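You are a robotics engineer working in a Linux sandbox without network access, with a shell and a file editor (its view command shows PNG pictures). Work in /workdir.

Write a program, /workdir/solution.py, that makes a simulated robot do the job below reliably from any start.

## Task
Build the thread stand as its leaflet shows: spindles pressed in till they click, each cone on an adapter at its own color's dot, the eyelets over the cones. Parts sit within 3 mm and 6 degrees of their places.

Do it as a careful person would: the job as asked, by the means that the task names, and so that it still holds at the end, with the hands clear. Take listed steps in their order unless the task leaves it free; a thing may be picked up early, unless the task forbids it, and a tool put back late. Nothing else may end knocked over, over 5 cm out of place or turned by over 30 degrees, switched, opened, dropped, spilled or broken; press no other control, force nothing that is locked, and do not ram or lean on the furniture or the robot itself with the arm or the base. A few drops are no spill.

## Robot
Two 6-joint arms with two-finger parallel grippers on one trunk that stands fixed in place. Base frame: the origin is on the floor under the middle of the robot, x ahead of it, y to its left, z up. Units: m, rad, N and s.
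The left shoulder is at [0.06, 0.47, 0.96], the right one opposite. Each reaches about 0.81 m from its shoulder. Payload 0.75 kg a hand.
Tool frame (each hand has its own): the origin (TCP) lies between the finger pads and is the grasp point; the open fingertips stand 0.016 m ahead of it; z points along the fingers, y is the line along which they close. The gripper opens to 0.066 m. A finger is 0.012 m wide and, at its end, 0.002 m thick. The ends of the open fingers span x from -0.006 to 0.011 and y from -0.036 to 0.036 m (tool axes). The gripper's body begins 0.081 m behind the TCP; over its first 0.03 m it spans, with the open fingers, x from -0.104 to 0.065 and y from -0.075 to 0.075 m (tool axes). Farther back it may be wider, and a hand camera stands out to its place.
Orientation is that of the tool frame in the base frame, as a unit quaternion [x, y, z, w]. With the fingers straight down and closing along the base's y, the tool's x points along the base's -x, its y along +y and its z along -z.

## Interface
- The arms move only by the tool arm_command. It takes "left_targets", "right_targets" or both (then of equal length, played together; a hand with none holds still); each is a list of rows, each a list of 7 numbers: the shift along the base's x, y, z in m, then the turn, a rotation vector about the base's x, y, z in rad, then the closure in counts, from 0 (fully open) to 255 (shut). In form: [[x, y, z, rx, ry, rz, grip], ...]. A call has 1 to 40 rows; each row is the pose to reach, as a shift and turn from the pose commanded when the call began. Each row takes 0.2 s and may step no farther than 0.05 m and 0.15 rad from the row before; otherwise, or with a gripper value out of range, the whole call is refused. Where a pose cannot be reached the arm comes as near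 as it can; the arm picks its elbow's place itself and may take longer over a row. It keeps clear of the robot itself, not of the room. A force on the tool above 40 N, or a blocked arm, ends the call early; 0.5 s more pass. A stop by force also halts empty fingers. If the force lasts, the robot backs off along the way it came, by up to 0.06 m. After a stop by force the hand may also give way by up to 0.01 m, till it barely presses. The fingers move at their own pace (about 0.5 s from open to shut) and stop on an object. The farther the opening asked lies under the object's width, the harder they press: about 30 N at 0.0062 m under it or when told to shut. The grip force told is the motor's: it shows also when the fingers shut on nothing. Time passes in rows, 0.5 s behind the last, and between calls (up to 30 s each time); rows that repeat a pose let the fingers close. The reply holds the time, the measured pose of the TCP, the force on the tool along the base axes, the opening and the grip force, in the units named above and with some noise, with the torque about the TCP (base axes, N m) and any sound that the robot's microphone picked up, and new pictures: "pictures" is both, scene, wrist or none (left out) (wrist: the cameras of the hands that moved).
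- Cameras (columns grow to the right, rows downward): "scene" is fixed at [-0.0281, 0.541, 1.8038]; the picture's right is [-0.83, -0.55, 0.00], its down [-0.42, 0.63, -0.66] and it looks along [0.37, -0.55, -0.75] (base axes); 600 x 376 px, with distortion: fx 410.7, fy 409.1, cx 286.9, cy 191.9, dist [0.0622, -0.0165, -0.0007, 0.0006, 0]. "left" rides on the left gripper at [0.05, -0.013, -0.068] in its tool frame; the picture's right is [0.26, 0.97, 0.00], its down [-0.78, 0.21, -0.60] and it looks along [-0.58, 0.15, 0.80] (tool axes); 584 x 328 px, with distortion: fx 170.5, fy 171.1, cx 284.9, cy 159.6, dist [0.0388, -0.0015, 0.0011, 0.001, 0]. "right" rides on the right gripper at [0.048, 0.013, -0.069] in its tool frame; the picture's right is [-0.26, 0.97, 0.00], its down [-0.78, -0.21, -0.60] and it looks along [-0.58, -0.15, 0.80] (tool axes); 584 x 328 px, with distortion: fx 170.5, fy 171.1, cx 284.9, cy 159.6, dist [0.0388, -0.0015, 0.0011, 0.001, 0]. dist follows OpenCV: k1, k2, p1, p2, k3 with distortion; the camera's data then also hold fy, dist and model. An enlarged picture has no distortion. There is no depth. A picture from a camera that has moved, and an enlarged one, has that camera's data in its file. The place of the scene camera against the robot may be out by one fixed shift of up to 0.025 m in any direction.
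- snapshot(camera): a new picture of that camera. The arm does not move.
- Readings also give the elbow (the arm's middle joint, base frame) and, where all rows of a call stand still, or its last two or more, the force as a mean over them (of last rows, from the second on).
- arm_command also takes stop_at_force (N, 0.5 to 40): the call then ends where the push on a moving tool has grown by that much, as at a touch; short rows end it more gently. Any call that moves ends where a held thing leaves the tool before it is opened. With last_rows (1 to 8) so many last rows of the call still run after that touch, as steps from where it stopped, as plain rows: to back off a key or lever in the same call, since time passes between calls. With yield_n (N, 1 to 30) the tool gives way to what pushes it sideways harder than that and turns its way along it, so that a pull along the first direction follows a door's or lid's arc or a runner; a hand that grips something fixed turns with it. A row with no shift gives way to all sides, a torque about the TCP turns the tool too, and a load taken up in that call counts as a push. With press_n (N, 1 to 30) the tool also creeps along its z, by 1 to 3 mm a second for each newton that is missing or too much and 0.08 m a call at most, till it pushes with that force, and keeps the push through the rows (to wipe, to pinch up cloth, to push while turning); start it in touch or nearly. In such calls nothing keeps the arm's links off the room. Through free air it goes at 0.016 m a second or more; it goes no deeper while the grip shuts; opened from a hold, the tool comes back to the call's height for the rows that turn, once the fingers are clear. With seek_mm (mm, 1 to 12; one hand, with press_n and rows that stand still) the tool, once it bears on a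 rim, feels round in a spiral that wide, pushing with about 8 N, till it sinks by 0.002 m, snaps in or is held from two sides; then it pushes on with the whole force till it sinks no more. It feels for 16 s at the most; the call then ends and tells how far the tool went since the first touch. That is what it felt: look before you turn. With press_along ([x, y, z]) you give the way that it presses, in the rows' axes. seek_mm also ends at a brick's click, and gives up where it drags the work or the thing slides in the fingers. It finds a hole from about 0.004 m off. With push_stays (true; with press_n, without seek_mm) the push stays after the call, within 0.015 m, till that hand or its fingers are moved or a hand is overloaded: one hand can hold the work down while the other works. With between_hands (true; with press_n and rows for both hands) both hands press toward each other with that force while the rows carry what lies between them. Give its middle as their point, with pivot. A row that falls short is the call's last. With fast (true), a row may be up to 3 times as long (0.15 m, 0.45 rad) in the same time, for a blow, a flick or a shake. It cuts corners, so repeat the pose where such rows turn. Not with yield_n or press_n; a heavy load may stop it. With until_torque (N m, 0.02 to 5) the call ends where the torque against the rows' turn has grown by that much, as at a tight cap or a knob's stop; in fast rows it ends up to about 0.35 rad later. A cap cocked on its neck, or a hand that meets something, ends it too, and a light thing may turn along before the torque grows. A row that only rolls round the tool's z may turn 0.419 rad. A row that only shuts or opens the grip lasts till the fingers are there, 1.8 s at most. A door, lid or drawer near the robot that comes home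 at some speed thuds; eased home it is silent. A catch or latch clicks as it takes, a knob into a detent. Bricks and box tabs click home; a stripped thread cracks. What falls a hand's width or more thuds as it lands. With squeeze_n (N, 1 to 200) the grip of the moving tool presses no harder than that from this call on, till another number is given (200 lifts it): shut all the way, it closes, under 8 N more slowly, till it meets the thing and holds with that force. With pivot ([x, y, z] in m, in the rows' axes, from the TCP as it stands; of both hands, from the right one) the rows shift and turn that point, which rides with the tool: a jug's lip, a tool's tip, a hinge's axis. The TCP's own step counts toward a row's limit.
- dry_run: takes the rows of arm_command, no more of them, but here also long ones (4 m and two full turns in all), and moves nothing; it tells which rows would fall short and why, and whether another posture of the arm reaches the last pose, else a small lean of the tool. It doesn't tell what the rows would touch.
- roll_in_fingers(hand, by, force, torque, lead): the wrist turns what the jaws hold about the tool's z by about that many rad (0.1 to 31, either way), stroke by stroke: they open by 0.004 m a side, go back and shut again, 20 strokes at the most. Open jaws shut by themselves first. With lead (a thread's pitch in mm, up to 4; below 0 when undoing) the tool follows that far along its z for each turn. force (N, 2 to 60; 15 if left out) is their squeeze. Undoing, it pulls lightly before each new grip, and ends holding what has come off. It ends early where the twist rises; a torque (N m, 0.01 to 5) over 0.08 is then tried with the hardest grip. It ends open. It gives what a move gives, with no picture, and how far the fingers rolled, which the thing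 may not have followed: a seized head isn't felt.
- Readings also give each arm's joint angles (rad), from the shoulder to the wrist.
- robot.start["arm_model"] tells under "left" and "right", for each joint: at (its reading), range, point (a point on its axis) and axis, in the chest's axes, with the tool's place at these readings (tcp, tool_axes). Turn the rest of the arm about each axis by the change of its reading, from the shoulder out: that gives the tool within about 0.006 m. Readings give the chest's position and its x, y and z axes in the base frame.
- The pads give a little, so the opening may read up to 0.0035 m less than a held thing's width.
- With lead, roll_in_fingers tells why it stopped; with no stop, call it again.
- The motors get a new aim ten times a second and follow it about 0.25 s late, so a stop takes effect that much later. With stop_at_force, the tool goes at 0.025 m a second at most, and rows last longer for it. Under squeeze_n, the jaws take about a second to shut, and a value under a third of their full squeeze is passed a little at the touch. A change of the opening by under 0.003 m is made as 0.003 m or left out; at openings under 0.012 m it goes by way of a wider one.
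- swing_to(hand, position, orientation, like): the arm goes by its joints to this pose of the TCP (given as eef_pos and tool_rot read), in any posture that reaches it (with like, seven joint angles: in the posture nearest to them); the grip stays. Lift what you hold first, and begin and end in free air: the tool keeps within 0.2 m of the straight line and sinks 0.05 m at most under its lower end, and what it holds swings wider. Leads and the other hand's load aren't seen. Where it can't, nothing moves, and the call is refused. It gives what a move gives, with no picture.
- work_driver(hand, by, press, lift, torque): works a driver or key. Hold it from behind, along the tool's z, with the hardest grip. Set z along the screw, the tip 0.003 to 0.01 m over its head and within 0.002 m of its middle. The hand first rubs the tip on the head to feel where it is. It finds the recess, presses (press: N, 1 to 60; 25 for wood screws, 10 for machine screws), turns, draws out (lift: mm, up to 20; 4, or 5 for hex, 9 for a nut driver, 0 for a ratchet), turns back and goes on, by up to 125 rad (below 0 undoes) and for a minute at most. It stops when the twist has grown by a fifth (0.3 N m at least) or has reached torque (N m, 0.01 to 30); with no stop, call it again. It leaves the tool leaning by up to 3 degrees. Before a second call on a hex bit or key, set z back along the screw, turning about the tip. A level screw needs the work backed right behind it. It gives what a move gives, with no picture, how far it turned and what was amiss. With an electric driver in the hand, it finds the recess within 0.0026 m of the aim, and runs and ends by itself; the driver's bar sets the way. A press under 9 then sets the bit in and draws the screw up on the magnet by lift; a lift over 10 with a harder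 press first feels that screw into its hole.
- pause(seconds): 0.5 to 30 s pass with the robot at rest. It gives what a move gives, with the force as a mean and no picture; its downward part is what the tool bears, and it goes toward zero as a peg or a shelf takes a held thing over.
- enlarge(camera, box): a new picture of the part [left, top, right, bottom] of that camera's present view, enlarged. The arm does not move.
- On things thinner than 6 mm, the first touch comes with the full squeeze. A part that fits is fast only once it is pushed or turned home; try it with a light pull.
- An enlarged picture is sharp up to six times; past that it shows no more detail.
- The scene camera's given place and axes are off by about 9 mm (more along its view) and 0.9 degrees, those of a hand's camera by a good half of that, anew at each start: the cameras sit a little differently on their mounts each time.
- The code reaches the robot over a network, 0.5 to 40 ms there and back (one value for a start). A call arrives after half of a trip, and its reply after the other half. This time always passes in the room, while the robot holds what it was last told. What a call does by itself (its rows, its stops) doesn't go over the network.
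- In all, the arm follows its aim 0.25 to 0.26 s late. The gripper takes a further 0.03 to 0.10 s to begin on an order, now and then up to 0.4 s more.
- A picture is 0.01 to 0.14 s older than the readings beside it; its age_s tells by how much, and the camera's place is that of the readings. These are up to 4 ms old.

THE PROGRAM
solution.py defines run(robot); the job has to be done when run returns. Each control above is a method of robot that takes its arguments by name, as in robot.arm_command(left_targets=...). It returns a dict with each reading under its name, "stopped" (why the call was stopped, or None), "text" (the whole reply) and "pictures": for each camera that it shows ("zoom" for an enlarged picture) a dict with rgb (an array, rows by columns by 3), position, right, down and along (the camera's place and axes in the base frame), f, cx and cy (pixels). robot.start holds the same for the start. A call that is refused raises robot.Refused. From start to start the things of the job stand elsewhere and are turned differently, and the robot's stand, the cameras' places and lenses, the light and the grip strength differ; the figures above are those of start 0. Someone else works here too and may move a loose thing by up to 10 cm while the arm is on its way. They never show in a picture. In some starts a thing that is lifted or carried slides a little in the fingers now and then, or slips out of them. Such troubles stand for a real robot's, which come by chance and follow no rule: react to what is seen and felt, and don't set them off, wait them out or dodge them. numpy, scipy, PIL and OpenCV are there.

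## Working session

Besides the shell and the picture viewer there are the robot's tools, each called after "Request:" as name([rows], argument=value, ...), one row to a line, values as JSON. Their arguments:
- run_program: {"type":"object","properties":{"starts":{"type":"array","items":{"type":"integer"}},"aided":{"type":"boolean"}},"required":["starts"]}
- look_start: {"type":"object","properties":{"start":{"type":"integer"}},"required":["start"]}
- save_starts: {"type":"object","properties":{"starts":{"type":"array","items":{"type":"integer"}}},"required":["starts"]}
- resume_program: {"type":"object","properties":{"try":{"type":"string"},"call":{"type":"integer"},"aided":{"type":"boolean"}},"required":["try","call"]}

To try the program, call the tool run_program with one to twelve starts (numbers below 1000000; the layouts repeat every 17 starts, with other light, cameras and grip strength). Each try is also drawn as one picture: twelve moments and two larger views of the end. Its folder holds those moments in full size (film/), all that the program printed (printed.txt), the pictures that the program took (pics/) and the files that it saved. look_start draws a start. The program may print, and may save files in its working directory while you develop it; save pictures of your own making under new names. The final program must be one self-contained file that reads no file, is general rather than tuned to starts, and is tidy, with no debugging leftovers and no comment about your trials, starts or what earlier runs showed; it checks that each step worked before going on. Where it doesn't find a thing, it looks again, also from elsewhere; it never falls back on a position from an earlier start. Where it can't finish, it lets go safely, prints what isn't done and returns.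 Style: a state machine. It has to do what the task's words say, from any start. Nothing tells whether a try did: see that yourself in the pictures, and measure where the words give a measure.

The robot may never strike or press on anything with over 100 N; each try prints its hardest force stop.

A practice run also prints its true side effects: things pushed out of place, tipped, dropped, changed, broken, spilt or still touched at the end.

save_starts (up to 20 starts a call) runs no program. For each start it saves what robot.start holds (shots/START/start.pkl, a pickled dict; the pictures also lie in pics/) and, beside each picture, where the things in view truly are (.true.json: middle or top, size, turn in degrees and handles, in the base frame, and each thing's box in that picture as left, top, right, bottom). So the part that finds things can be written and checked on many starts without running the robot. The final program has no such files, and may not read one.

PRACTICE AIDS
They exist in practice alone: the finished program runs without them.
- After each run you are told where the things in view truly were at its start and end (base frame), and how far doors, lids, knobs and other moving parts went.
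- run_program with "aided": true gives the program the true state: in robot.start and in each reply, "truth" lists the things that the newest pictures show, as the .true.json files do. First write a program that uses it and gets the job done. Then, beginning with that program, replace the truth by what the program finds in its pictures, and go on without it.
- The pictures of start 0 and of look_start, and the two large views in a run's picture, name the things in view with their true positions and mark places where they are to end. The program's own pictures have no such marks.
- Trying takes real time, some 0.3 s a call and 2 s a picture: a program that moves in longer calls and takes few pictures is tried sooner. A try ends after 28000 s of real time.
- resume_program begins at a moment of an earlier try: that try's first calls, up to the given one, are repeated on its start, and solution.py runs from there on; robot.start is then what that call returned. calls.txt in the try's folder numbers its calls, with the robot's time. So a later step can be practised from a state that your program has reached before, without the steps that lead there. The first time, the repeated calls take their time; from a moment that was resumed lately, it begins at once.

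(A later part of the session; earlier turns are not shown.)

View /workdir/v/a.png

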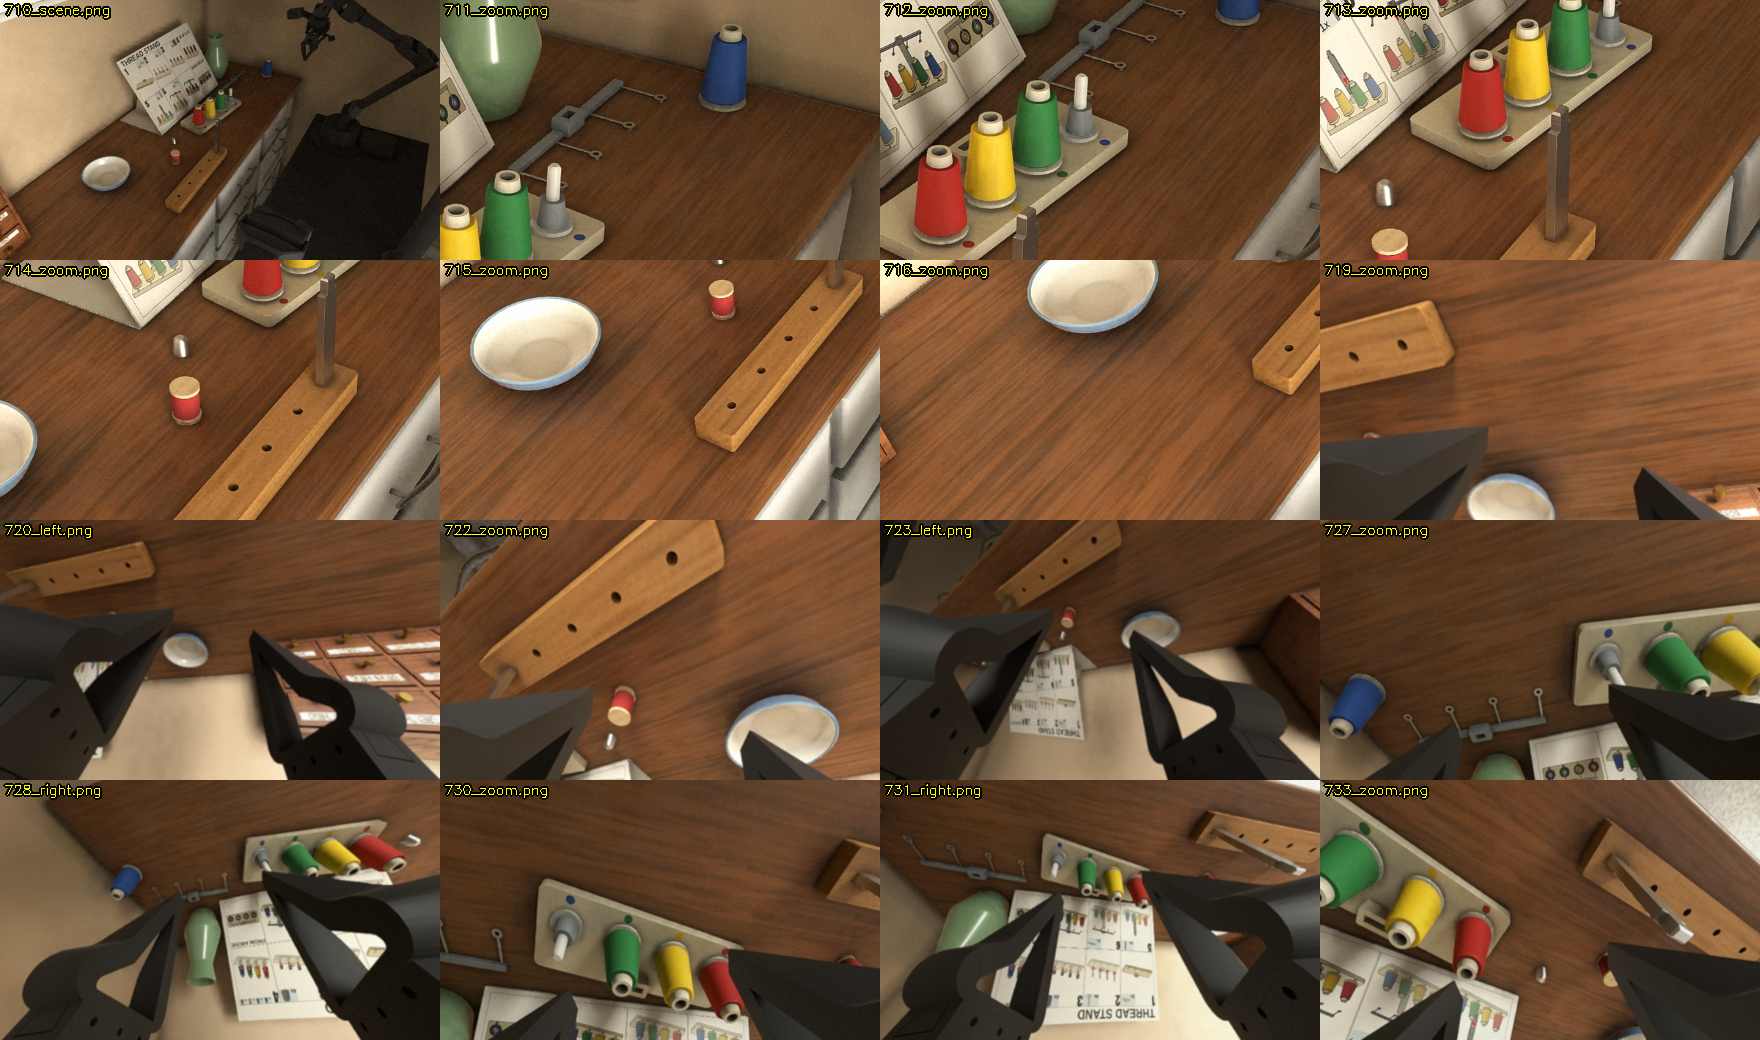

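```bash
cd /workdir/dev; wc -l *.py | tail -40; ls /workdir/runs | tail -15; cat bench.py
```

```text
    17 pano.py
    49 paper.py
   425 plan.py
    17 r1.py
    24 r2.py
    23 r3.py
     6 r4.py
    12 r5.py
    55 rp.py
    59 s1.py
    35 s2.py
    44 s3.py
   257 shapes.py
     4 sol_dev.py
     4 sol_drop.py
    13 t1.py
    11 t2.py
     8 t3.py
    11 t4.py
    17 t5.py
     8 t6.py
     5 t7.py
    12 top.py
    13 topv.py
    13 tt.py
    17 v1.py
    17 v2.py
   321 vis.py
   168 vis_old.py
    10 wl.py
    19 x1.py
    38 xl.py
    33 y1.py
    10 y2.py
     8 y3.py
    41 y4.py
     7 y5.py
    29 y6.py
    10 y7.py
  7327 total
044_start507
044_start508
044_start509
044_start510
044_start511
045_start600
045_start601
045_start602
045_start603
045_start604
045_start605
045_start606
045_start607
045_start608
045_start609
from arm import *
from kinds import *
from itertools import permutations

# ---------------------------------------------------------------- keeping track of the table

SURE = 0.55
# The table's far left corner is for the chest of drawers: it is neither searched nor entered.
CORNER = Shape(grain=40.0).box(300, 500, 0, 250), shift(0.79, 0.63, TABLE)
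SUPPORTS = {"base": PLATE_TOP, "rack": RACK_TOP}
HANDLED = (SPINDLE, ADAPTER, CONE, MAST, BAR)
RACKED = {"mast": [RACK_SLOT], "spindle": RACK_HOLES}
# How a spindle stands whose peg has caught in a hole: leaning till the rim of its flange bears.
ASKEW = [flat(0, 0, 0, yaw) @ pose(rot(EY * lean)) @ shift(z=FLANGE_RADIUS * np.tan(lean))
         for lean in np.array([7, 15, 24]) * DEG for yaw in np.arange(0, 360, 20) * DEG]


class Bench:
    """The robot's arms and cameras, and all that they have found on the table."""

    def __init__(self, robot):
        self.belief, self.things = Belief(), []
        self.arms = [Arm(self.belief, robot, side) for side in ("left", "right")]
        self.overview = Camera(self.belief, robot, "scene")
        self.table_pixels, self.front, self.back, self.wall = None, 0.2, 0.9, -0.8
        self.give = 0.0  # how far the fingers may shove a low, light thing

    def other(self, arm):
        return self.arms[arm is self.arms[0]]

    def all(self, name):
        return [thing for thing in self.things if thing.kind.name == name and thing.present]

    def one(self, name):
        return next(iter(self.all(name)), None)

    def loose(self, name):
        return [thing for thing in self.all(name) if not thing.parent]

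    def mislaid(self):
        """The kinds of the things that are no longer where they were, and of the parts that are missing."""
        return [kind for kind in KINDS.values() if any(thing.kind is kind and thing.misses for thing in self.things)
                or kind.shape in HANDLED and len(self.all(kind.name)) < kind.count]

    def complete(self):
        """Whether all that is to be handled, and all that is tall enough to be in the way, has been found."""
        return all(len(self.all(kind.name)) == kind.count for kind in KINDS.values()
                   if kind.shape in HANDLED or kind.shape.bounds[1][2] > 0.1)

    def obstacles(self, *but):
        """The solids to keep clear of, those that may have gone included."""
        return [thing.solid for thing in self.things if thing not in but] + [CORNER]

    def solids(self, *but):
        return [thing.solid for thing in self.things if thing.present and thing not in but] + [CORNER]

    def blockers(self, camera, *but):
        """What may hide things from a camera; of its own arm, only the fingers are in front of it."""
        parts = [arm.body()[:1 if arm is camera.arm else None] for arm in self.arms]
        return self.solids(*but) + sum(parts, [])

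    def calibrate_hand(self, arm):
        """Learn where the hand's camera sits from how it sees the open fingers."""
        tips = Thing(self.belief, Kind("fingers", fingers(arm.width), "black", least_cover=0.2), np.eye(4),
                     spread(0, 0), arm)
        ends = tips.corners[tips.kind.shape.vertices[:, 2] > 0]
        near = np.r_[ends, ends - arm.pose[:3, 2] * 0.025]
        return all([arm.camera.measure(arm.camera.take(points), tips, []) for points in (None, near)])

    def panorama(self):
        """One sharp picture of the whole table from the fixed camera."""
        camera = self.overview
        whole = camera.shoot()
        bare = (camera.develop(whole).likeness("table") > 0.5).astype(np.uint8)
        self.table_pixels = np.argwhere(cv2.morphologyEx(bare, cv2.MORPH_OPEN, np.ones((3, 3))))[:, ::-1]
        self.find_table()
        ends = np.linspace(self.wall, 0.42, 7)
        tiles = [camera.shoot(box_corners((self.front, a, TABLE), (self.front + 0.33, b, TABLE + 0.05)))
                 for a, b in zip(ends, ends[1:])]
        region = box_corners((self.front - 0.03, self.wall, TABLE), (self.back, 0.42, TABLE + 0.25))
        return camera.develop(mosaic(whole, tiles, region))

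    def find_table(self):
        """Where the table's edges and the wall at its right end are, by what is now known of the fixed camera."""
        self.overview.view.pose = self.overview.pose
        x, y, _ = self.overview.view.on_level(self.table_pixels, TABLE).T
        near = (x > 0.15) & (x < 1.0) & (y > -0.95) & (y < 0.4)
        if near.sum() > 200:
            self.front, self.back = np.percentile(x[near], (0.7, 99))
            self.wall = np.percentile(y[near & (x < 0.65)], 0.3)

    def in_view(self, camera, picture, thing):
        """The share of a thing that the picture should show, unless it is too small there to tell."""
        shape, T = thing.solid
        if shape.ball[1] * picture.f[0] < 12 * np.linalg.norm(thing.middle - picture.eye):
            return 0.0
        return len(core_in_view(picture, shape, T, self.blockers(camera, thing))) / len(shape.core)

    def measure(self, camera, picture, thing):
        """Measure a thing; a poor fit doesn't bring back a loose part that was missed, as it may have been moved."""
        found = camera.measure(picture, thing, self.blockers(camera, thing))
        strayed = thing.misses and not thing.parent and thing.kind.shape in HANDLED
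        if found and not (strayed and found.share < 0.62):
            thing.quality, thing.misses = max(thing.quality, found.share * found.cover), 0
        return found

    def track(self, camera, picture, thing, doubts, slides=()):
        """Measure a thing, and again allowing for each doubt or slide; such a fit counts if it is clearly better."""
        before, outcomes, still = self.belief.saved(), [], np.zeros(6)
        cases = [(still, 0), *((slide, doubts[0]) for slide in slides), *((still, doubt) for doubt in doubts)]
        for k, (step, doubt) in enumerate(cases):
            self.belief.restore(before)
            thing.nudge(step)
            thing.loosen(doubt)
            found = self.measure(camera, picture, thing)
            if found:
                outcomes.append((merit(found) * found.share / (1.25 if k else 1), k, found, self.belief.saved()))
            if found and found.share > (0.88 if len(slides) else 0.7):
                break
        _, _, found, after = max(outcomes, default=(0, 0, None, self.belief.saved()))
        self.belief.restore(after)
        picture.pose = camera.pose
        return found

    def review(self, camera, picture, things):
        """Measure those that the picture should show, and count a miss for a loose one that is plainly not there."""
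        shown = {thing: self.in_view(camera, picture, thing) for thing in things}
        due = sorted((thing for thing in things if shown[thing] > 0.35),
                     key=lambda thing: -thing.quality * thing.kind.shape.ball[1])
        before, outcomes = self.belief.saved(), []
        # The first one measured sets the view for the others; where many of them then fail, another goes first.
        for first in range(3):
            self.belief.restore(before)
            failed = [thing for thing in due[first:] + due[:first] if not self.measure(camera, picture, thing)]
            outcomes.append((sum(thing.quality for thing in failed), first, failed, self.belief.saved()))
            if len(due) < first + 3 or sum(thing.quality > SURE for thing in failed) < 2:
                break
        _, _, failed, after = min(outcomes)
        self.belief.restore(after)
        picture.pose = camera.pose
        for thing in failed:
            if shown[thing] > 0.7 and not thing.parent:
                self.miss(thing)

    def miss(self, thing):
        thing.quality, thing.misses = 0.0, thing.misses + 1
        if thing.misses > 3 and thing.kind.name != "base":
            self.things.remove(thing)

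    def study(self, camera, picture):
        self.review(camera, picture, self.things)
        self.look_for(camera, picture, KINDS.values())

    def look_for(self, camera, picture, kinds):
        """Look in a picture for those things of these kinds that are not known surely."""
        for kind in kinds:
            self.find_table()
            if kind.name in RACKED:
                self.look_in_rack(camera, picture, kind)
            if sum(thing.quality > SURE or bool(thing.parent) for thing in self.all(kind.name)) < kind.count:
                self.look_on_table(camera, picture, kind)

    def enter(self, camera, picture, kind, seen, guess):
        """Add a thing that has just been sighted; where that makes one too many, the least sure one gives way."""
        thing = Thing(self.belief, kind, kind.settled(seen, guess), kind.doubt(guess, 0.04))
        found = camera.measure(picture, thing, self.blockers(camera), seen)
        if found:
            thing.quality = found.share * found.cover
            self.things.append(thing)
            alike = [other for other in self.things if other.kind is kind]
            if len(alike) > kind.count:
                unsure = [other for other in alike if other.misses or not other.parent]
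                self.replace(min(unsure, key=lambda other: other.quality), thing)

    def replace(self, old, new):
        self.things.remove(old)
        for thing in self.things:
            if thing.parent is old:
                thing.parent = new

    def look_in_rack(self, camera, picture, kind):
        for rack in self.all("rack"):
            doubt = spread((2 * MM, 4 * MM, 0), (0.7 * DEG, 0.7 * DEG, 2 * DEG), rack.pose[:3, :3])
            for T in (rack.pose @ twin @ shift(*place) for twin in rack.kind.twins for place in RACKED[kind.name]):
                blockers = self.blockers(camera)
                if self.has_room(picture, kind, T, blockers, rack):
                    found = fit(picture, kind.shape, kind.paint, T, doubt, blockers, 1)
                    if kind.matches(found) and self.has_room(picture, kind, found.pose, blockers, rack):
                        self.enter(camera, picture, kind, found.pose, T)

    def look_on_table(self, camera, picture, kind):
        """Explain the patches of a kind's colour that no known thing accounts for, the largest first."""
        known, spent = self.accounted_for(camera, picture, kind), ~picture.over(self.front, self.back, self.wall)
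        for _ in range(2 * kind.count + 2):
            blob = self.largest_blob(picture, kind, ~(known | spent))
            if blob is None:
                return
            found, guess = self.explain(camera, picture, kind, blob, known)
            if found:
                self.enter(camera, picture, kind, found.pose, guess)
                known |= grown(picture.silhouette(kind.shape, found.pose), 2)
            else:
                spent |= blob

    def dot_colours(self, camera, picture):
        """The colours of the base's dots in the order of its holes, or None unless the picture leaves no doubt."""
        base = self.one("base")
        dots = apply(base.pose, DOTS)
        pixels = picture.project(dots)
        shown = picture.inside(pixels, 3) & ~hidden_by(self.blockers(camera, base), picture.eye, dots)
        likeness = np.array([sample(picture.likeness(colour), pixels) for colour in COLOURS]) * shown
        order = max(permutations(range(4)), key=lambda order: likeness[order, range(4)].sum())
        return [COLOURS[k] for k in order] if (likeness[order, range(4)] > 0.15).sum() >= 3 else None

    def accounted_for(self, camera, picture, kind):
        """The pixels of known things, but for those on a flat top that look more like a thing of this kind."""
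        known = np.zeros((picture.height, picture.width), bool)
        for thing in (thing for thing in self.things if thing.present):
            own = picture.silhouette(*thing.solid)
            if thing.kind.name in SUPPORTS and kind.shape in HANDLED:
                own &= picture.likeness(kind.paint) < np.maximum(picture.likeness(thing.kind.paint), 0.5)
            known |= grown(own, int(thing.kind.roughness * picture.f[0] / np.linalg.norm(thing.middle - picture.eye)))
        for solid in self.blockers(camera, *self.things):
            known |= picture.silhouette(*solid)
        return grown(known, 2)

    def largest_blob(self, picture, kind, free):
        """The largest patch of the kind's colour that could be a good part of such a thing."""
        seeds = ((picture.likeness(kind.paint) > 0.5) & free).astype(np.uint8)
        _, labels, stats, middles = cv2.connectedComponentsWithStats(seeds)
        for k in 1 + np.argsort(-stats[1:, cv2.CC_STAT_AREA])[:12]:
            x, y, _ = picture.on_level(middles[k], TABLE + kind.shape.ball[0][2])[0]
            whole = picture.silhouette(kind.shape, shift(x, y) @ kind.rests[0]).sum()
            if stats[k, cv2.CC_STAT_AREA] > max(0.12 * whole, 25):
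                return labels == k
        return None

    def in_holes(self, picture, kind, blob):
        """The poses of a spindle that is caught in one of the holes near a patch of the picture."""
        holes = [base.pose @ shift(*hole) for base in self.all("base") for hole in HOLES]
        holes += [rack.pose @ twin @ shift(*hole) for rack in self.all("rack") for twin in rack.kind.twins
                  for hole in RACK_HOLES]
        middle = np.argwhere(blob).mean(0)[::-1]
        return [hole @ askew for hole in holes for askew in ASKEW if kind.shape is SPINDLE
                and np.linalg.norm(picture.on_level(middle, hole[2, 3] + 0.02) - hole[:3, 3]) < 0.04]

    def levels(self, picture, kind, blob):
        """The heights of the tops on which a patch of the picture may lie."""
        middle, levels = np.argwhere(blob).mean(0)[::-1], [TABLE]
        for name, top in SUPPORTS.items():
            for support in self.all(name) if kind.shape in HANDLED else []:
                point = picture.on_level(middle, TABLE + top + 0.012) - EZ * 0.014
                levels += [TABLE + top] if support.kind.shape.distance(apply(inv(support.pose), point)) < 0.01 else []
        return levels

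    def explain(self, camera, picture, kind, blob, known):
        """The best fit of a resting thing of this kind to a patch of its colour, if any will do, and its guess."""
        blockers, fits = self.blockers(camera), [(0, 0, None, None)]
        for T in self.guesses(picture, kind, blob, known):
            apart = spill(picture, kind, T, known, 0.5) < kind.most_spill + 0.25
            if apart and self.has_room(picture, kind, T, blockers):
                sideways = 0.002 + 0.06 * kind.shape.ball[1] + 2 * kind.roughness
                doubt = kind.doubt(T, sideways) + camera.level_doubt(T[:3, 3])
                found = fit(picture, kind.shape, kind.paint, T, doubt, blockers, 2)
                beside = spill(picture, kind, found.pose, known, 0.8 * (found.share > 0.67)) / kind.most_spill
                if kind.matches(found) and beside < 1 and self.has_room(picture, kind, found.pose, blockers):
                    usual = np.allclose(T[2], kind.rests[0][2])
                    fits.append((merit(found) * (1 - 0.4 * beside) * (4 + usual), len(fits), found, T))
        return max(fits)[2:]

    def guesses(self, picture, kind, blob, known):
        """For each top and for the holes, the few resting poses in which the thing accounts for most of its colour."""
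        likeness, beyond = picture.likeness(kind.paint), ~picture.over(self.front, self.back, self.wall)
        hope = likeness * np.where(beyond, 1 - 0.7 * likeness.mean(where=beyond) if beyond.any() else 1, 1)
        hope = cv2.GaussianBlur(np.where(known, 0.4, hope).astype(np.float32), (0, 0), 1.5)
        hope[[0, -1]] = hope[:, [0, -1]] = 0.3
        tilts, guesses = kind.tilts + kind.leanings, []
        groups = [([T for tilt in tilts for T in placings(picture, kind, tilt, level, blob, hope)], 3 * len(tilts))
                  for level in self.levels(picture, kind, blob)] + [(self.in_holes(picture, kind, blob), 2)]
        for poses, count in ((np.array(poses), min(count, 8)) for poses, count in groups if poses):
            masks = (picture.silhouette(kind.shape, T) for T in poses)
            gains = [(hope[mask] - 0.4).sum() * (blob[mask].sum() > 0.08 * mask.sum()) for mask in masks]
            gains = gains * (poses[:, 0, 3] > self.front)
            headings = poses[:, :2, 1] * (not kind.round)
            places = np.c_[poses[:, :2, 3] / kind.shape.ball[1], 2 * poses[:, :3, 2], headings]
            chosen = distinct(np.arange(len(poses)), places, gains, 0.5, count)
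            guesses += [poses[k] for k in chosen if gains[k] > max(0.6 * gains.max(), 0)]
        if kind.symmetry == 1 and kind.most_yaw == np.pi:
            middles = [apply(T, kind.shape.core.mean(0)) for T in guesses]
            guesses += [flat(2 * x, 2 * y, 0, np.pi) @ T for T, (x, y, _) in zip(guesses, middles)]
        return guesses

    def has_room(self, picture, kind, T, blockers, *but):
        """Whether most of such a thing would be in plain view, and not inside another one."""
        core = apply(T, kind.shape.core)
        skins = {other.shape: 2 * other.roughness for other in KINDS.values()}
        return (len(core_in_view(picture, kind.shape, T, blockers)) > 0.5 * len(core)
                and all((shape.distance(apply(inv(S), core)) < skins.get(shape, 0) - 0.8 * MM).mean() < 0.2
                        for shape, S in self.solids(*but)))


def placings(picture, kind, tilt, level, blob, hope):
    """Poses at rest with that tilt which put the thing onto the blob, and most of it onto hopeful pixels."""
    rng, rest = np.random.default_rng(0), shift(z=level - TABLE) @ kind.resting(tilt)
    turns, radius = bool(tilt % 180) or not kind.round, kind.shape.ball[1]
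    core, n = apply(rest, kind.shape.core[::2]), 4000 if turns else 400
    rays, yaws = picture.rays(rng.choice(np.argwhere(blob)[:, ::-1], n)), rng.uniform(-1, 1, n) * kind.most_yaw * turns
    pinned = np.einsum("nij,nj->ni", turn(0, 1, yaws), rng.choice(core, n))
    offsets = picture.eye + rays * ((pinned[:, 2] - picture.eye[2]) / rays[:, 2])[:, None] - pinned
    tries = np.c_[offsets[:, :2], yaws]
    for stray in (0.12, 0.05, 0):
        points = core @ turn(0, 1, -tries[:, 2]) + tries[:, None] * (1, 1, 0)
        places = np.c_[tries[:, :2] / radius, np.cos(tries[:, 2]), np.sin(tries[:, 2])]
        best = distinct(tries, places, sample(hope, picture.project(points)).mean(1), 0.2, 16)
        jitter = rng.normal(size=(40, 1, 3)) * (radius, radius, turns) * stray
        tries = np.r_[best, (best + jitter).reshape(-1, 3)]
    return [flat(x, y, 0, yaw) @ rest for x, y, yaw in best]


def spill(picture, kind, T, known, excuse):
    """How much lies round the thing that looks like it; round a part, that share of known things is excused."""
    own = picture.silhouette(kind.shape, T)
    ring = grown(own, 6) & ~grown(own, 2)
    alike = np.where(known | (kind.shape is not MAST), picture.likeness(kind.paint), picture.likeness(kind.sheen))
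    return (alike[ring] * (1 - excuse * known[ring] * (kind.shape in HANDLED))).sum() / max(ring.sum(), 1)
```

```bash
cd /workdir/dev; cat job.py
```

```text
from plan import *
from enum import Enum, auto

# ---------------------------------------------------------------- the job

MOST_SETBACKS = 9
MOST_PECKS = 8
SHOVES = (0.0, 5 * MM, 10 * MM)
SEAT_TOLERANCE = np.array([2.5 * MM, 5 * DEG])
LOOKOUTS = {"left": (0.25, 0.05), "right": (-0.48, -0.3, -0.14)}
REST_POSTURES = {"left": [tucked(0.9), tucked(1.5), np.array([1.5, 0.3, 1.2, 0.0, 1.9, 0.0])],
                 "right": [tucked(0.0), tucked(0.3), tucked(0.6)]}


class State(Enum):
    CALIBRATE = auto()
    SURVEY = auto()
    NEXT_STEP = auto()
    PICK = auto()
    MAKE_ROOM = auto()
    HAND_OVER = auto()
    LINE_UP = auto()
    PRESS_HOME = auto()
    CHECK_SEAT = auto()
    RECOVER = auto()
    SET_DOWN = auto()
    FINISH = auto()
    END = auto()


class Setback(Exception):
    """A move did not do what it was meant to."""


@dataclass(eq=False)
class Step:
    """One part to fit, and onto which earlier step's part (else the base)."""
    name: str
    host: "Step"
    seat: np.ndarray  # its pose on the host
    lead: float  # how far it slides on
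    funnel: float  # how far off its line it is still guided on
    play: float  # how much it can tilt once it is home
    pushes: tuple  # the forces to try, in turn
    skirt: float = 0.0  # how far it comes down over its host before it is guided
    part: Thing = None

    @property
    def clicks(self):
        return self.name == "spindle"

    @property
    def true_seat(self):
        """Its pose on the base, with nothing askew."""
        return self.host.true_seat @ self.seat if self.host else self.seat

    def place(self, base):
        """Where its part is to end."""
        host = self.host
        return (base.pose if not host else host.part.pose if host.part else host.place(base)) @ self.seat


def leaflet_steps(colours):
    flange, shank = shift(z=FLANGE), SPINDLE_TOP - FLANGE
    spindles = [Step("spindle", None, shift(*hole), PEG, 1.2 * MM, 0.2 * DEG, (10, 15, 20, 24, 28, 31))
                for hole in HOLES]
    adapters = [Step("adapter", spindle, flange, shank, 2.3 * MM, DEG, (4, 8, 12)) for spindle in spindles]
    cones = [Step(colour + " cone", spindle, flange, ADAPTER_TOP, 2.9 * MM, DEG, (4, 8), shank - ADAPTER_TOP)
             for colour, spindle in zip(colours, spindles)]
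    mast = Step("mast", None, shift(*SOCKET_FLOOR), SOCKET_DEPTH, 1.9 * MM, 0.7 * DEG, (6, 12, 18, 24))
    bar = Step("bar", mast, shift(z=MAST_SHOULDER), MAST_TOP - MAST_SHOULDER, 1.5 * MM, DEG, (5, 10, 16, 22))
    return spindles + adapters + cones + [mast, bar]


class Builder:
    """The state machine; each state is the method of that name, and returns the next state."""

    def __init__(self, robot):
        self.bench, self.state, self.setbacks = Bench(robot), State.CALIBRATE, 0
        self.steps, self.step, self.part, self.twist = [], None, None, np.eye(4)

    def advance(self):
        try:
            self.state = getattr(self, self.state.name.lower())()
        except Exception as setback:  # A refused call or a failed computation is a setback like any other.
            print(f"{self.state.name.lower()}: {setback}")
            self.setbacks += 1
            self.state = State.RECOVER if self.setbacks < MOST_SETBACKS + 4 else State.END

    # ---- states

    def calibrate(self):
        for arm in self.bench.arms:
            self.bench.calibrate_hand(arm)
            arm.travel([arm.posture, self.rest_posture(arm)])
        return State.SURVEY

    def survey(self):
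        bench = self.bench
        for camera, picture in self.views():
            bench.study(camera, picture)
            if bench.one("base") and not self.steps:
                colours = bench.dot_colours(camera, picture)
                self.steps = leaflet_steps(colours) if colours else []
        if not (bench.one("base") and self.steps):
            raise Setback("the base and its dots are not to be seen")
        return self.onward()

    def next_step(self):
        self.step, self.part, self.setbacks = self.due, None, 0
        for arm in self.bench.arms:
            arm.clicked = False
        return State.PICK if self.step else State.FINISH

    def pick(self):
        self.part = next(filter(self.stands_in_hole, self.bench.loose(self.step.name)), None)
        if self.part:
            self.leave_on_seat()
            return self.onward()
        choice = self.best_pick()
        if not choice:
            return State.MAKE_ROOM
        self.part, arm, grip = choice
        self.park(self.bench.other(arm))
        self.take_hold(arm, grip)
        self.glide(arm, shift(z=LIFT) @ arm.pose)
        self.bench.give = 0.0
        self.check_hold(arm)
        return self.onward()

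    def make_room(self):
        """Turn to a tall part of a later step that stands in the way, to lay it aside; else shove a low thing."""
        bench, wanted = self.bench, self.bench.loose(self.due.name)
        hindrances = [(step, thing) for step in self.steps if step.name != self.due.name
                      for thing in bench.loose(step.name) if thing.middle[2] > TABLE + 0.03
                      and any(np.linalg.norm(thing.middle - part.middle) < 0.2 for part in wanted)]
        for give in SHOVES if self.step is self.due else ():
            bench.give = give
            if give and self.best_pick():
                return State.PICK
            for step, thing in hindrances:
                if self.best_pick(thing):
                    self.step = step
                    return State.PICK
        self.step, bench.give = self.due, 0.0
        raise Setback(f"no {self.step.name} is within sight and reach")

    def hand_over(self):
        giver, taker = self.holder, self.bench.other(self.holder)
        option = self.plan(self.part).passing(giver, giver.grip)
        if not option.choice:
            return State.SET_DOWN
        meeting, grip = option.choice
        self.park(taker)
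        self.go(giver, meeting @ giver.grip.pose)
        self.check_hold(giver)
        self.take_hold(taker, grip)
        self.let_go(giver)
        self.park(giver)
        self.check_hold(taker)
        return self.onward()

    def line_up(self):
        """Bring the part over its seat, and dab it down from just above until it goes on."""
        bench, arm, step = self.bench, self.holder, self.step
        self.twist = inv(self.target) @ self.plan(self.part).seating(arm.grip).choice
        self.go(arm, self.tool_over_seat(step.lead + step.skirt + HOVER))
        self.check_hold(arm)
        bench.review(arm.camera, arm.camera.take(), bench.all("base"))
        if not bench.one("base"):
            raise Setback("the base is not where it was")
        self.sight(bench.overview)
        self.sight(arm.camera)
        if step.skirt:
            self.glide(arm, self.tool_over_seat(step.lead + step.skirt + HOVER / 2))
            self.glide(arm, self.tool_over_seat(step.lead + HOVER), free=False)
        arm.clicked = False
        for peck in range(MOST_PECKS):
            aside = (rot(EZ * 2.4 * peck) @ EX)[:2] * 0.3 * step.funnel * peck ** 0.75
            self.poise(arm, aside)
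            if self.dab(arm, aside):
                return State.PRESS_HOME
        raise Setback(f"the {step.name} does not go on")

    def press_home(self):
        """Slide the part on and push it home, harder and harder unless it slides in the fingers."""
        arm, step, give = self.fitter, self.step, 3 * MM
        if not arm.load:
            low_grip = step.clicks and self.plan(self.part).pressing().choice
            self.take_hold(arm, low_grip or arm.grip)
            self.check_hold(arm)
            if not self.is_on:
                self.glide(arm, shift(z=HOVER) @ arm.pose)
                return State.LINE_UP
            give = 12 * MM if low_grip else give
        lowest = arm.pose[2, 3] - max(self.height, 0) - give
        for _ in range(6):
            if arm.clicked or self.height < MM or not self.sink(arm, min(self.height, HOVER)):
                break
        for force in () if arm.clicked else step.pushes:
            posture = joints_for(arm.side, self.tool_over_seat(self.height))
            if not arm.push(posture, self.target[:3, 3], -EZ * force) or arm.clicked or arm.pose[2, 3] < lowest:
                break
            if self.look(arm) and (self.height < 1.7 * MM and not step.clicks or self.off_line() > 4 * MM):
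                break
        was_on = self.is_on
        arm.relax()
        if not (was_on or arm.clicked or self.is_on):
            raise Setback(f"the {step.name} does not go on")
        if step.name == "bar":
            self.straighten(arm)
        self.leave_on_seat()
        self.let_go(arm)
        return State.CHECK_SEAT

    def check_seat(self):
        part, step = self.part, self.step
        part.quality = 0.0
        for camera in self.inspections():
            self.sight(camera)
            if part.quality and self.height_doubt < 0.8 * MM and self.is_home:
                break
        if not part.quality or self.height < -2 * SEAT_TOLERANCE[0]:
            part.put(step.seat @ self.twist, spread(MM, DEG), self.host)
            self.bench.miss(part)
            raise Setback(f"the {step.name} is not to be seen on its seat")
        if not self.is_home:
            raise Setback(f"the {step.name} is not home")
        part.put(step.seat, spread((0.3 * MM, 0.3 * MM, 0.2 * MM), step.play), self.host)
        step.part = part
        return State.NEXT_STEP

    def recover(self):
        bench = self.bench
        if self.holder and self.holder.width < EMPTY:
            self.holder.load = None
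            if bench.one("base") and self.off_line() < 8 * MM:
                self.leave_on_seat()
                self.come_clear(self.fitter)
                return State.CHECK_SEAT
            self.give_up_for_lost()
        for arm in sorted(bench.arms, key=lambda arm: arm is self.holder):
            self.come_clear(arm)
        if self.setbacks >= MOST_SETBACKS:
            return State.SET_DOWN if self.holder else State.FINISH
        if self.holder:
            bench.study(bench.overview, bench.panorama())
            fit_to_go_on = self.setbacks % 2 and bench.one("base") and self.sight_load(self.holder)
            return self.onward() if fit_to_go_on else State.SET_DOWN
        return State.SURVEY if self.setbacks > 1 or not self.step or bench.mislaid() else self.onward()

    def set_down(self):
        """Lay the part on the table, to be picked up afresh."""
        arm, part = self.holder, self.part
        self.park(self.bench.other(arm))
        place = self.plan(part).laying(arm, arm.grip, self.bench.loose(self.due.name)).choice
        if place is None:
            raise Setback(f"there is no room to lay the {part.kind.name} down")
        self.go(arm, shift(z=LIFT) @ place @ inv(part.local))
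        if arm.width < EMPTY:
            raise Setback(f"the {part.kind.name} has slipped out of the hand")
        self.sight_load(arm)
        self.glide(arm, shift(z=-MM) @ place @ inv(part.local), 0.006, free=False)
        part.put(place, part.kind.doubt(place, 5 * MM))
        self.let_go(arm)
        self.bench.study(arm.camera, arm.camera.take())
        self.step, self.part, self.setbacks = self.due, None, self.setbacks + 1
        return State.PICK if self.setbacks < MOST_SETBACKS else State.FINISH

    def finish(self):
        for arm in self.bench.arms:
            self.park(arm)
        return State.END

    # ---- where the part is, and where it is to go

    @property
    def holder(self):
        return next((arm for arm in self.bench.arms if arm.load), None)

    @property
    def due(self):
        return next((step for step in self.steps if not step.part), None)

    @property
    def host(self):
        return self.step.host.part if self.step.host else self.bench.one("base")

    @property
    def target(self):
        return self.step.place(self.bench.one("base"))

    @property
    def fitter(self):
        return nearest_arm(self.bench, self.target)

    @property
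    def height(self):
        return (inv(self.target) @ self.part.pose)[2, 3]

    @property
    def height_doubt(self):
        return self.bench.belief.relation(self.part, self.host)[1][2, 2] ** 0.5

    @property
    def is_on(self):
        """Whether the part has slid on too far to be merely standing on the rim."""
        depth = self.step.lead - self.height
        return depth > min(self.step.lead / 4.5, 6 * MM) and self.off_line() < 3.6 * MM + 0.11 * depth

    @property
    def is_home(self):
        """Whether the part sits in its place; a click that isn't heard is only trusted after further presses."""
        miss = gap(self.part.local, self.step.seat @ self.twist)
        miss[2] = max(miss[2], -miss[2] / 2)
        caught = not self.step.clicks or self.fitter.clicked or self.setbacks > 1 and self.height < 0.6 * MM
        plumb = self.step.name != "bar" or self.setbacks > 1 or self.lean > -1.5 * MM
        return caught and plumb and (np.linalg.norm(miss.reshape(2, 3), axis=1) < SEAT_TOLERANCE).all()

    @property
    def lean(self):
        """How far the part is behind its true place on the base."""
        return (inv(self.bench.one("base").pose @ self.step.true_seat) @ self.part.pose)[0, 3]

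    def off_line(self, aside=(0, 0)):
        """How far sideways the end that goes on first is off its line."""
        tip = EZ * -PEG if self.step.clicks else np.zeros(3)
        return np.linalg.norm(apply(inv(self.target) @ self.part.pose, tip)[:2] - aside)

    def stands_in_hole(self, part):
        """Whether a loose part is a spindle that stands about upright in this step's hole; it may be locked there."""
        T = inv(self.target) @ part.pose
        return self.step.clicks and np.linalg.norm(T[:3, 3]) < PEG and T[2, 2] > np.cos(10 * DEG)

    def tool_over_seat(self, height, aside=(0, 0)):
        return self.target @ shift(*aside, height) @ self.twist @ inv(self.part.local)

    def plan(self, part, *but):
        return Plan(self.bench, part, self.target, self.step.lead + self.step.skirt, *but)

    def best_pick(self, *but):
        """The part, arm and grip to go on with; a part that lies on the base may cover a seat, and goes first."""
        loose, base, option = self.bench.loose(self.step.name), self.bench.one("base"), NO_OPTION
        dropped = [part for part in loose if between(*base.solid, *part.solid, 4 * MM) < 4 * MM]
        for parts in (dropped, [part for part in loose if part not in dropped]):
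            for part in () if option.choice else parts:
                option = self.plan(part, *but).picking(option, aside=self.step is not self.due)
        return option.choice

    def onward(self):
        """The state that takes the job on from where the part is now."""
        if not self.step:
            return State.NEXT_STEP
        if self.part and self.part.parent and self.part.misses and not self.holder:
            self.give_up_for_lost()
        if not (self.part and self.part.parent):
            return State.PICK
        if not self.holder:
            return State.CHECK_SEAT if self.is_home else State.PRESS_HOME
        if self.step is not self.due:
            return State.SET_DOWN
        if self.holder is not self.fitter:
            return State.HAND_OVER
        return State.SET_DOWN if self.plan(self.part).seating(self.holder.grip).choice is None else State.LINE_UP

    def leave_on_seat(self):
        """Once it is let go, the part stays as high as it is or slides down."""
        half = np.clip(self.height, 0, self.step.lead) / 2
        unsure = half + min(2 * self.height_doubt, 2 * MM) + (2 if self.step.clicks else 0.6) * MM
        doubt = spread((0.4 * MM, 0.4 * MM, unsure), 2 * DEG)
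        self.part.put(self.step.seat @ self.twist @ shift(z=half), doubt, self.host)
        self.allow_for_touch()

    def allow_for_touch(self):
        """A touch may have shifted the base, and tilted the host within its play."""
        self.bench.one("base").loosen(spread((0.4 * MM, 0.4 * MM, 0), (0, 0, 0.2 * DEG)))
        if self.step.host:
            self.host.loosen(spread(0, self.step.host.play))

    def give_up_for_lost(self):
        self.bench.things = [thing for thing in self.bench.things if thing is not self.part]
        self.part = None

    # ---- moves

    def go(self, arm, goal):
        """Travel to a tool pose or a posture, round whatever is in the way."""
        goal = joints_for(arm.side, goal) if goal.ndim == 2 else goal
        way = route(self.bench, arm, goal) if np.isfinite(strain(goal)) else None
        if way is None:
            raise Setback(f"there is no free way for the {arm.side} hand")
        if not arm.travel(way):
            raise Setback(f"the {arm.side} hand was stopped on its way")

    def glide(self, arm, goal, step=0.012, free=True):
        if not arm.glide(goal, step, free):
            raise Setback(f"the {arm.side} hand was stopped")

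    def poise(self, arm, aside):
        """Bring the part to just over its seat, or a little aside of that, stroke by stroke."""
        held_up = 0
        for leeway in np.array([0.4, 0.5, 0.55, 0.65, 0.8, 1.0]) * self.step.funnel:
            goal = self.tool_over_seat(self.step.lead + 3 * MM, aside)
            arrived = np.linalg.norm(gap(goal, arm.pose)[:3]) < 2 * HOVER and arm.come_down(goal)
            held_up = held_up + 1 if arm.pose[2, 3] - goal[2, 3] > 4 * MM else 0
            if not arrived or held_up > 2:
                raise Setback(f"the {self.step.name} cannot be brought over its seat")
            if not self.look(arm):
                raise Setback(f"the {self.step.name} is not in the hand as it was")
            if self.off_line(aside) < leeway:
                return

    def dab(self, arm, aside):
        """Lower the part until it goes on, or is held up and slides off its line; tells whether it is on."""
        step = self.step
        for depth in np.array([5, 6, 6, 6]) * MM:
            went_down = self.sink(arm, depth)
            self.allow_for_touch()
            if arm.clicked or self.look(arm) and self.is_on:
                return True
            if not went_down and min(self.off_line(), self.off_line(aside)) > step.funnel + 0.3 * MM:
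                return False
        return step.clicks and self.height < step.lead - MM

    def straighten(self, arm):
        """The mast has play in its socket and, under the bar, stays tipped forward if left so; draw it upright."""
        for back in np.array([1, 2.2, 3.4]) * MM:
            upright = self.bench.one("base").pose @ self.step.true_seat @ shift(x=back, z=-MM)
            self.glide(arm, upright @ inv(self.part.local), free=False)
            self.allow_for_touch()
            self.sight(self.bench.overview)
            if self.lean > -0.5 * MM:
                return

    def sink(self, arm, depth):
        """Aim the hand that much lower; tells whether it went, or was held up."""
        level = arm.pose[2, 3]
        if not arm.sink(depth):
            raise Setback(f"the {arm.side} hand was stopped")
        return level - arm.pose[2, 3] > 0.45 * depth

    def rest_posture(self, arm):
        """The posture at rest that hides least of the table from the fixed camera."""
        table = np.array([(x, y, TABLE) for x in np.arange(0.3, 0.7, 0.04) for y in np.arange(-0.68, 0.42, 0.04)])
        eye = self.bench.overview.pose[:3, 3]
        return min(REST_POSTURES[arm.side], key=lambda q: hidden_by(arm.body(q), eye, table, 0.005).sum() // 4)

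    def park(self, arm):
        rest = self.rest_posture(arm)
        if sweep(arm.posture, rest) > 0.05:
            self.go(arm, rest)

    def come_clear(self, arm):
        """Lift the load off whatever it is close to, or draw the empty hand back from it."""
        if not arm.load and arm.closure == SHUT and arm.width > EMPTY:
            arm.open_to(arm.width + 0.012)
        for _ in range(4):
            goal = shift(z=0.025) @ arm.pose if arm.load else arm.pose @ shift(z=-0.025)
            crowded = space_for(self.bench, arm).crowding(laden(arm, arm.posture), ON_THE_WAY) > 0.5
            if crowded and np.isfinite(strain(joints_for(arm.side, goal))):
                arm.glide(goal, free=False)

    def take_hold(self, arm, grip):
        bench, part, camera = self.bench, self.part, arm.camera
        self.go(arm, part.pose @ grip.pose @ shift(z=-STAND_OFF))
        arm.open_to(grip.opening)
        picture = camera.take()
        landmarks = [thing for thing in bench.things if thing is not part and thing.kind.roughness < MM]
        bench.review(camera, picture, landmarks)
        nudges = [self.holder.slip_doubt(4) if self.holder else spread(2 * MM, 8 * DEG) if part.parent
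                  else part.kind.doubt(part.pose, 5 * MM) + spread(0, DEG)]
        self.find_again(camera, picture, nudges)
        space, stages = space_for(bench, arm, part), backing(arm.side, part.pose @ grip.pose, grip.opening)
        if any(space.crowding(parts, AT_WORK * (0, 1)) >= 1 for parts in stages):
            raise Setback(f"there is no room to grip the {part.kind.name}")
        self.glide(arm, part.pose @ grip.pose @ shift(z=-0.024))
        self.find_again(camera, camera.take(part.corners), nudges)
        for _ in range(3):
            self.glide(arm, part.pose @ grip.pose, 0.006)
            if np.linalg.norm(gap(arm.pose, part.pose @ grip.pose)[:3]) < 2 * MM:
                break
        held = inv(arm.pose) @ part.pose
        arm.open_to(0)
        if not max(grip.width - 4.5 * MM, EMPTY) < arm.width < grip.width + 2 * MM:
            raise Setback(f"the fingers closed to {arm.width / MM:.1f} mm")
        held[:3, 3] -= EY * apply(held @ grip.pose, (PAD_MIDDLE, 0, 0.006))[1]
        part.put(held, spread(0, 0), arm)
        arm.load, arm.grip = part, grip
        part.loosen(arm.slip_doubt())

    def let_go(self, arm):
        arm.load = None
        arm.open_to(arm.grip.opening)
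        self.glide(arm, arm.pose @ shift(z=-STAND_OFF))

    # ---- looks

    def views(self):
        """Pictures of the whole table from the fixed camera, then of its parts from the hands; elsewhere each time."""
        bench = self.bench
        for arm in bench.arms:
            self.park(arm)
        yield bench.overview, bench.panorama()
        stray = rot(EZ * 2.4 * self.setbacks) @ EX * 0.06 * bool(self.setbacks)
        for arm in bench.arms:
            arm.open_to(OPEN)
            for y in LOOKOUTS[arm.side]:
                point = np.array([bench.front + 0.11, y, TABLE]) + stray
                if self.look_from_above(arm, point):
                    yield arm.camera, arm.camera.take(box_corners(point - (0.11, 0.17, 0), point + (0.17, 0.17, 0)))
                    if not bench.complete():
                        yield arm.camera, arm.camera.take()
            self.park(arm)

    def inspections(self):
        """The cameras to look at the seat with, each as soon as it is in place."""
        arm = self.fitter
        yield arm.camera
        yield self.bench.overview
        if self.look_from_above(arm, self.part.middle):
            yield arm.camera
        self.park(arm)
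        yield self.bench.overview

    def look_from_above(self, arm, point):
        posture = lookout(space_for(self.bench, arm), arm, point)
        if posture is not None:
            self.go(arm, posture)
        return posture is not None

    def find_again(self, camera, picture, doubts):
        """Measure the part that is about to be gripped, and look for whatever has gone from its place."""
        bench, part = self.bench, self.part
        found = bench.track(camera, picture, part, doubts)
        if not (found or self.holder):
            bench.miss(part)
        bench.look_for(camera, picture, bench.mislaid())
        if not found:
            raise Setback(f"the {part.kind.name} is not where it was")

    def sight_load(self, arm):
        """Measure how the load sits between the fingers, unless they hide it; tells whether all is well."""
        part, camera, slips = arm.load, arm.camera, [arm.slip_doubt(times) for times in (2, 4, 8)]
        downhill = unit(-arm.pose[2, :3] * (1, 0, 1))
        slides = [np.r_[downhill * length * MM, 0, 0, 0] for length in (7, 14, 21, 29)]
        for points in (np.r_[part.corners, part.corners - EZ * 0.012], None):
            picture = camera.take(points)
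            hidden = self.bench.in_view(camera, picture, part) < 0.1
            if self.bench.track(camera, picture, part, slips, slides):
                arm.grip = arm.grip._replace(pose=inv(part.local))
                return True
        return hidden

    def check_hold(self, arm):
        if arm.width < EMPTY or not self.sight_load(arm):
            raise Setback(f"the {self.part.kind.name} is not in the hand as it was")

    def look(self, arm):
        """Sight the seat from the hand, and from the fixed camera too if that leaves the part's height in doubt."""
        seen = self.sight(arm.camera)
        if seen and self.height_doubt > 0.9 * MM:
            self.sight(self.bench.overview)
        return seen

    def sight(self, camera):
        """Measure the part and what it goes on in one picture; tells whether the part was seen."""
        bench, mouth = self.bench, apply(self.target, EZ * self.step.lead)
        picture = camera.take(np.r_[self.part.corners, box_corners(mouth - (0.04, 0.05, 0), mouth + (0.04, 0.05, 0))])
        for thing in dict.fromkeys((bench.one("base"), self.host)):
            if bench.in_view(camera, picture, thing) > 0.1:
                bench.measure(camera, picture, thing)
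        slip = self.holder.slip_doubt(2) if self.holder else spread(MM, 1.5 * DEG)
        slips = [slip] if camera.arm or not self.part.kind.round else []
        return bench.in_view(camera, picture, self.part) > 0.1 and bench.track(camera, picture, self.part, slips)


def run(robot):
    builder = Builder(robot)
    while builder.state is not State.END:
        builder.advance()
    undone = [step.name for step in builder.steps if not step.part] if builder.steps else ["everything"]
    print("not fitted: " + ", ".join(undone) if undone else "the thread stand is built")
```

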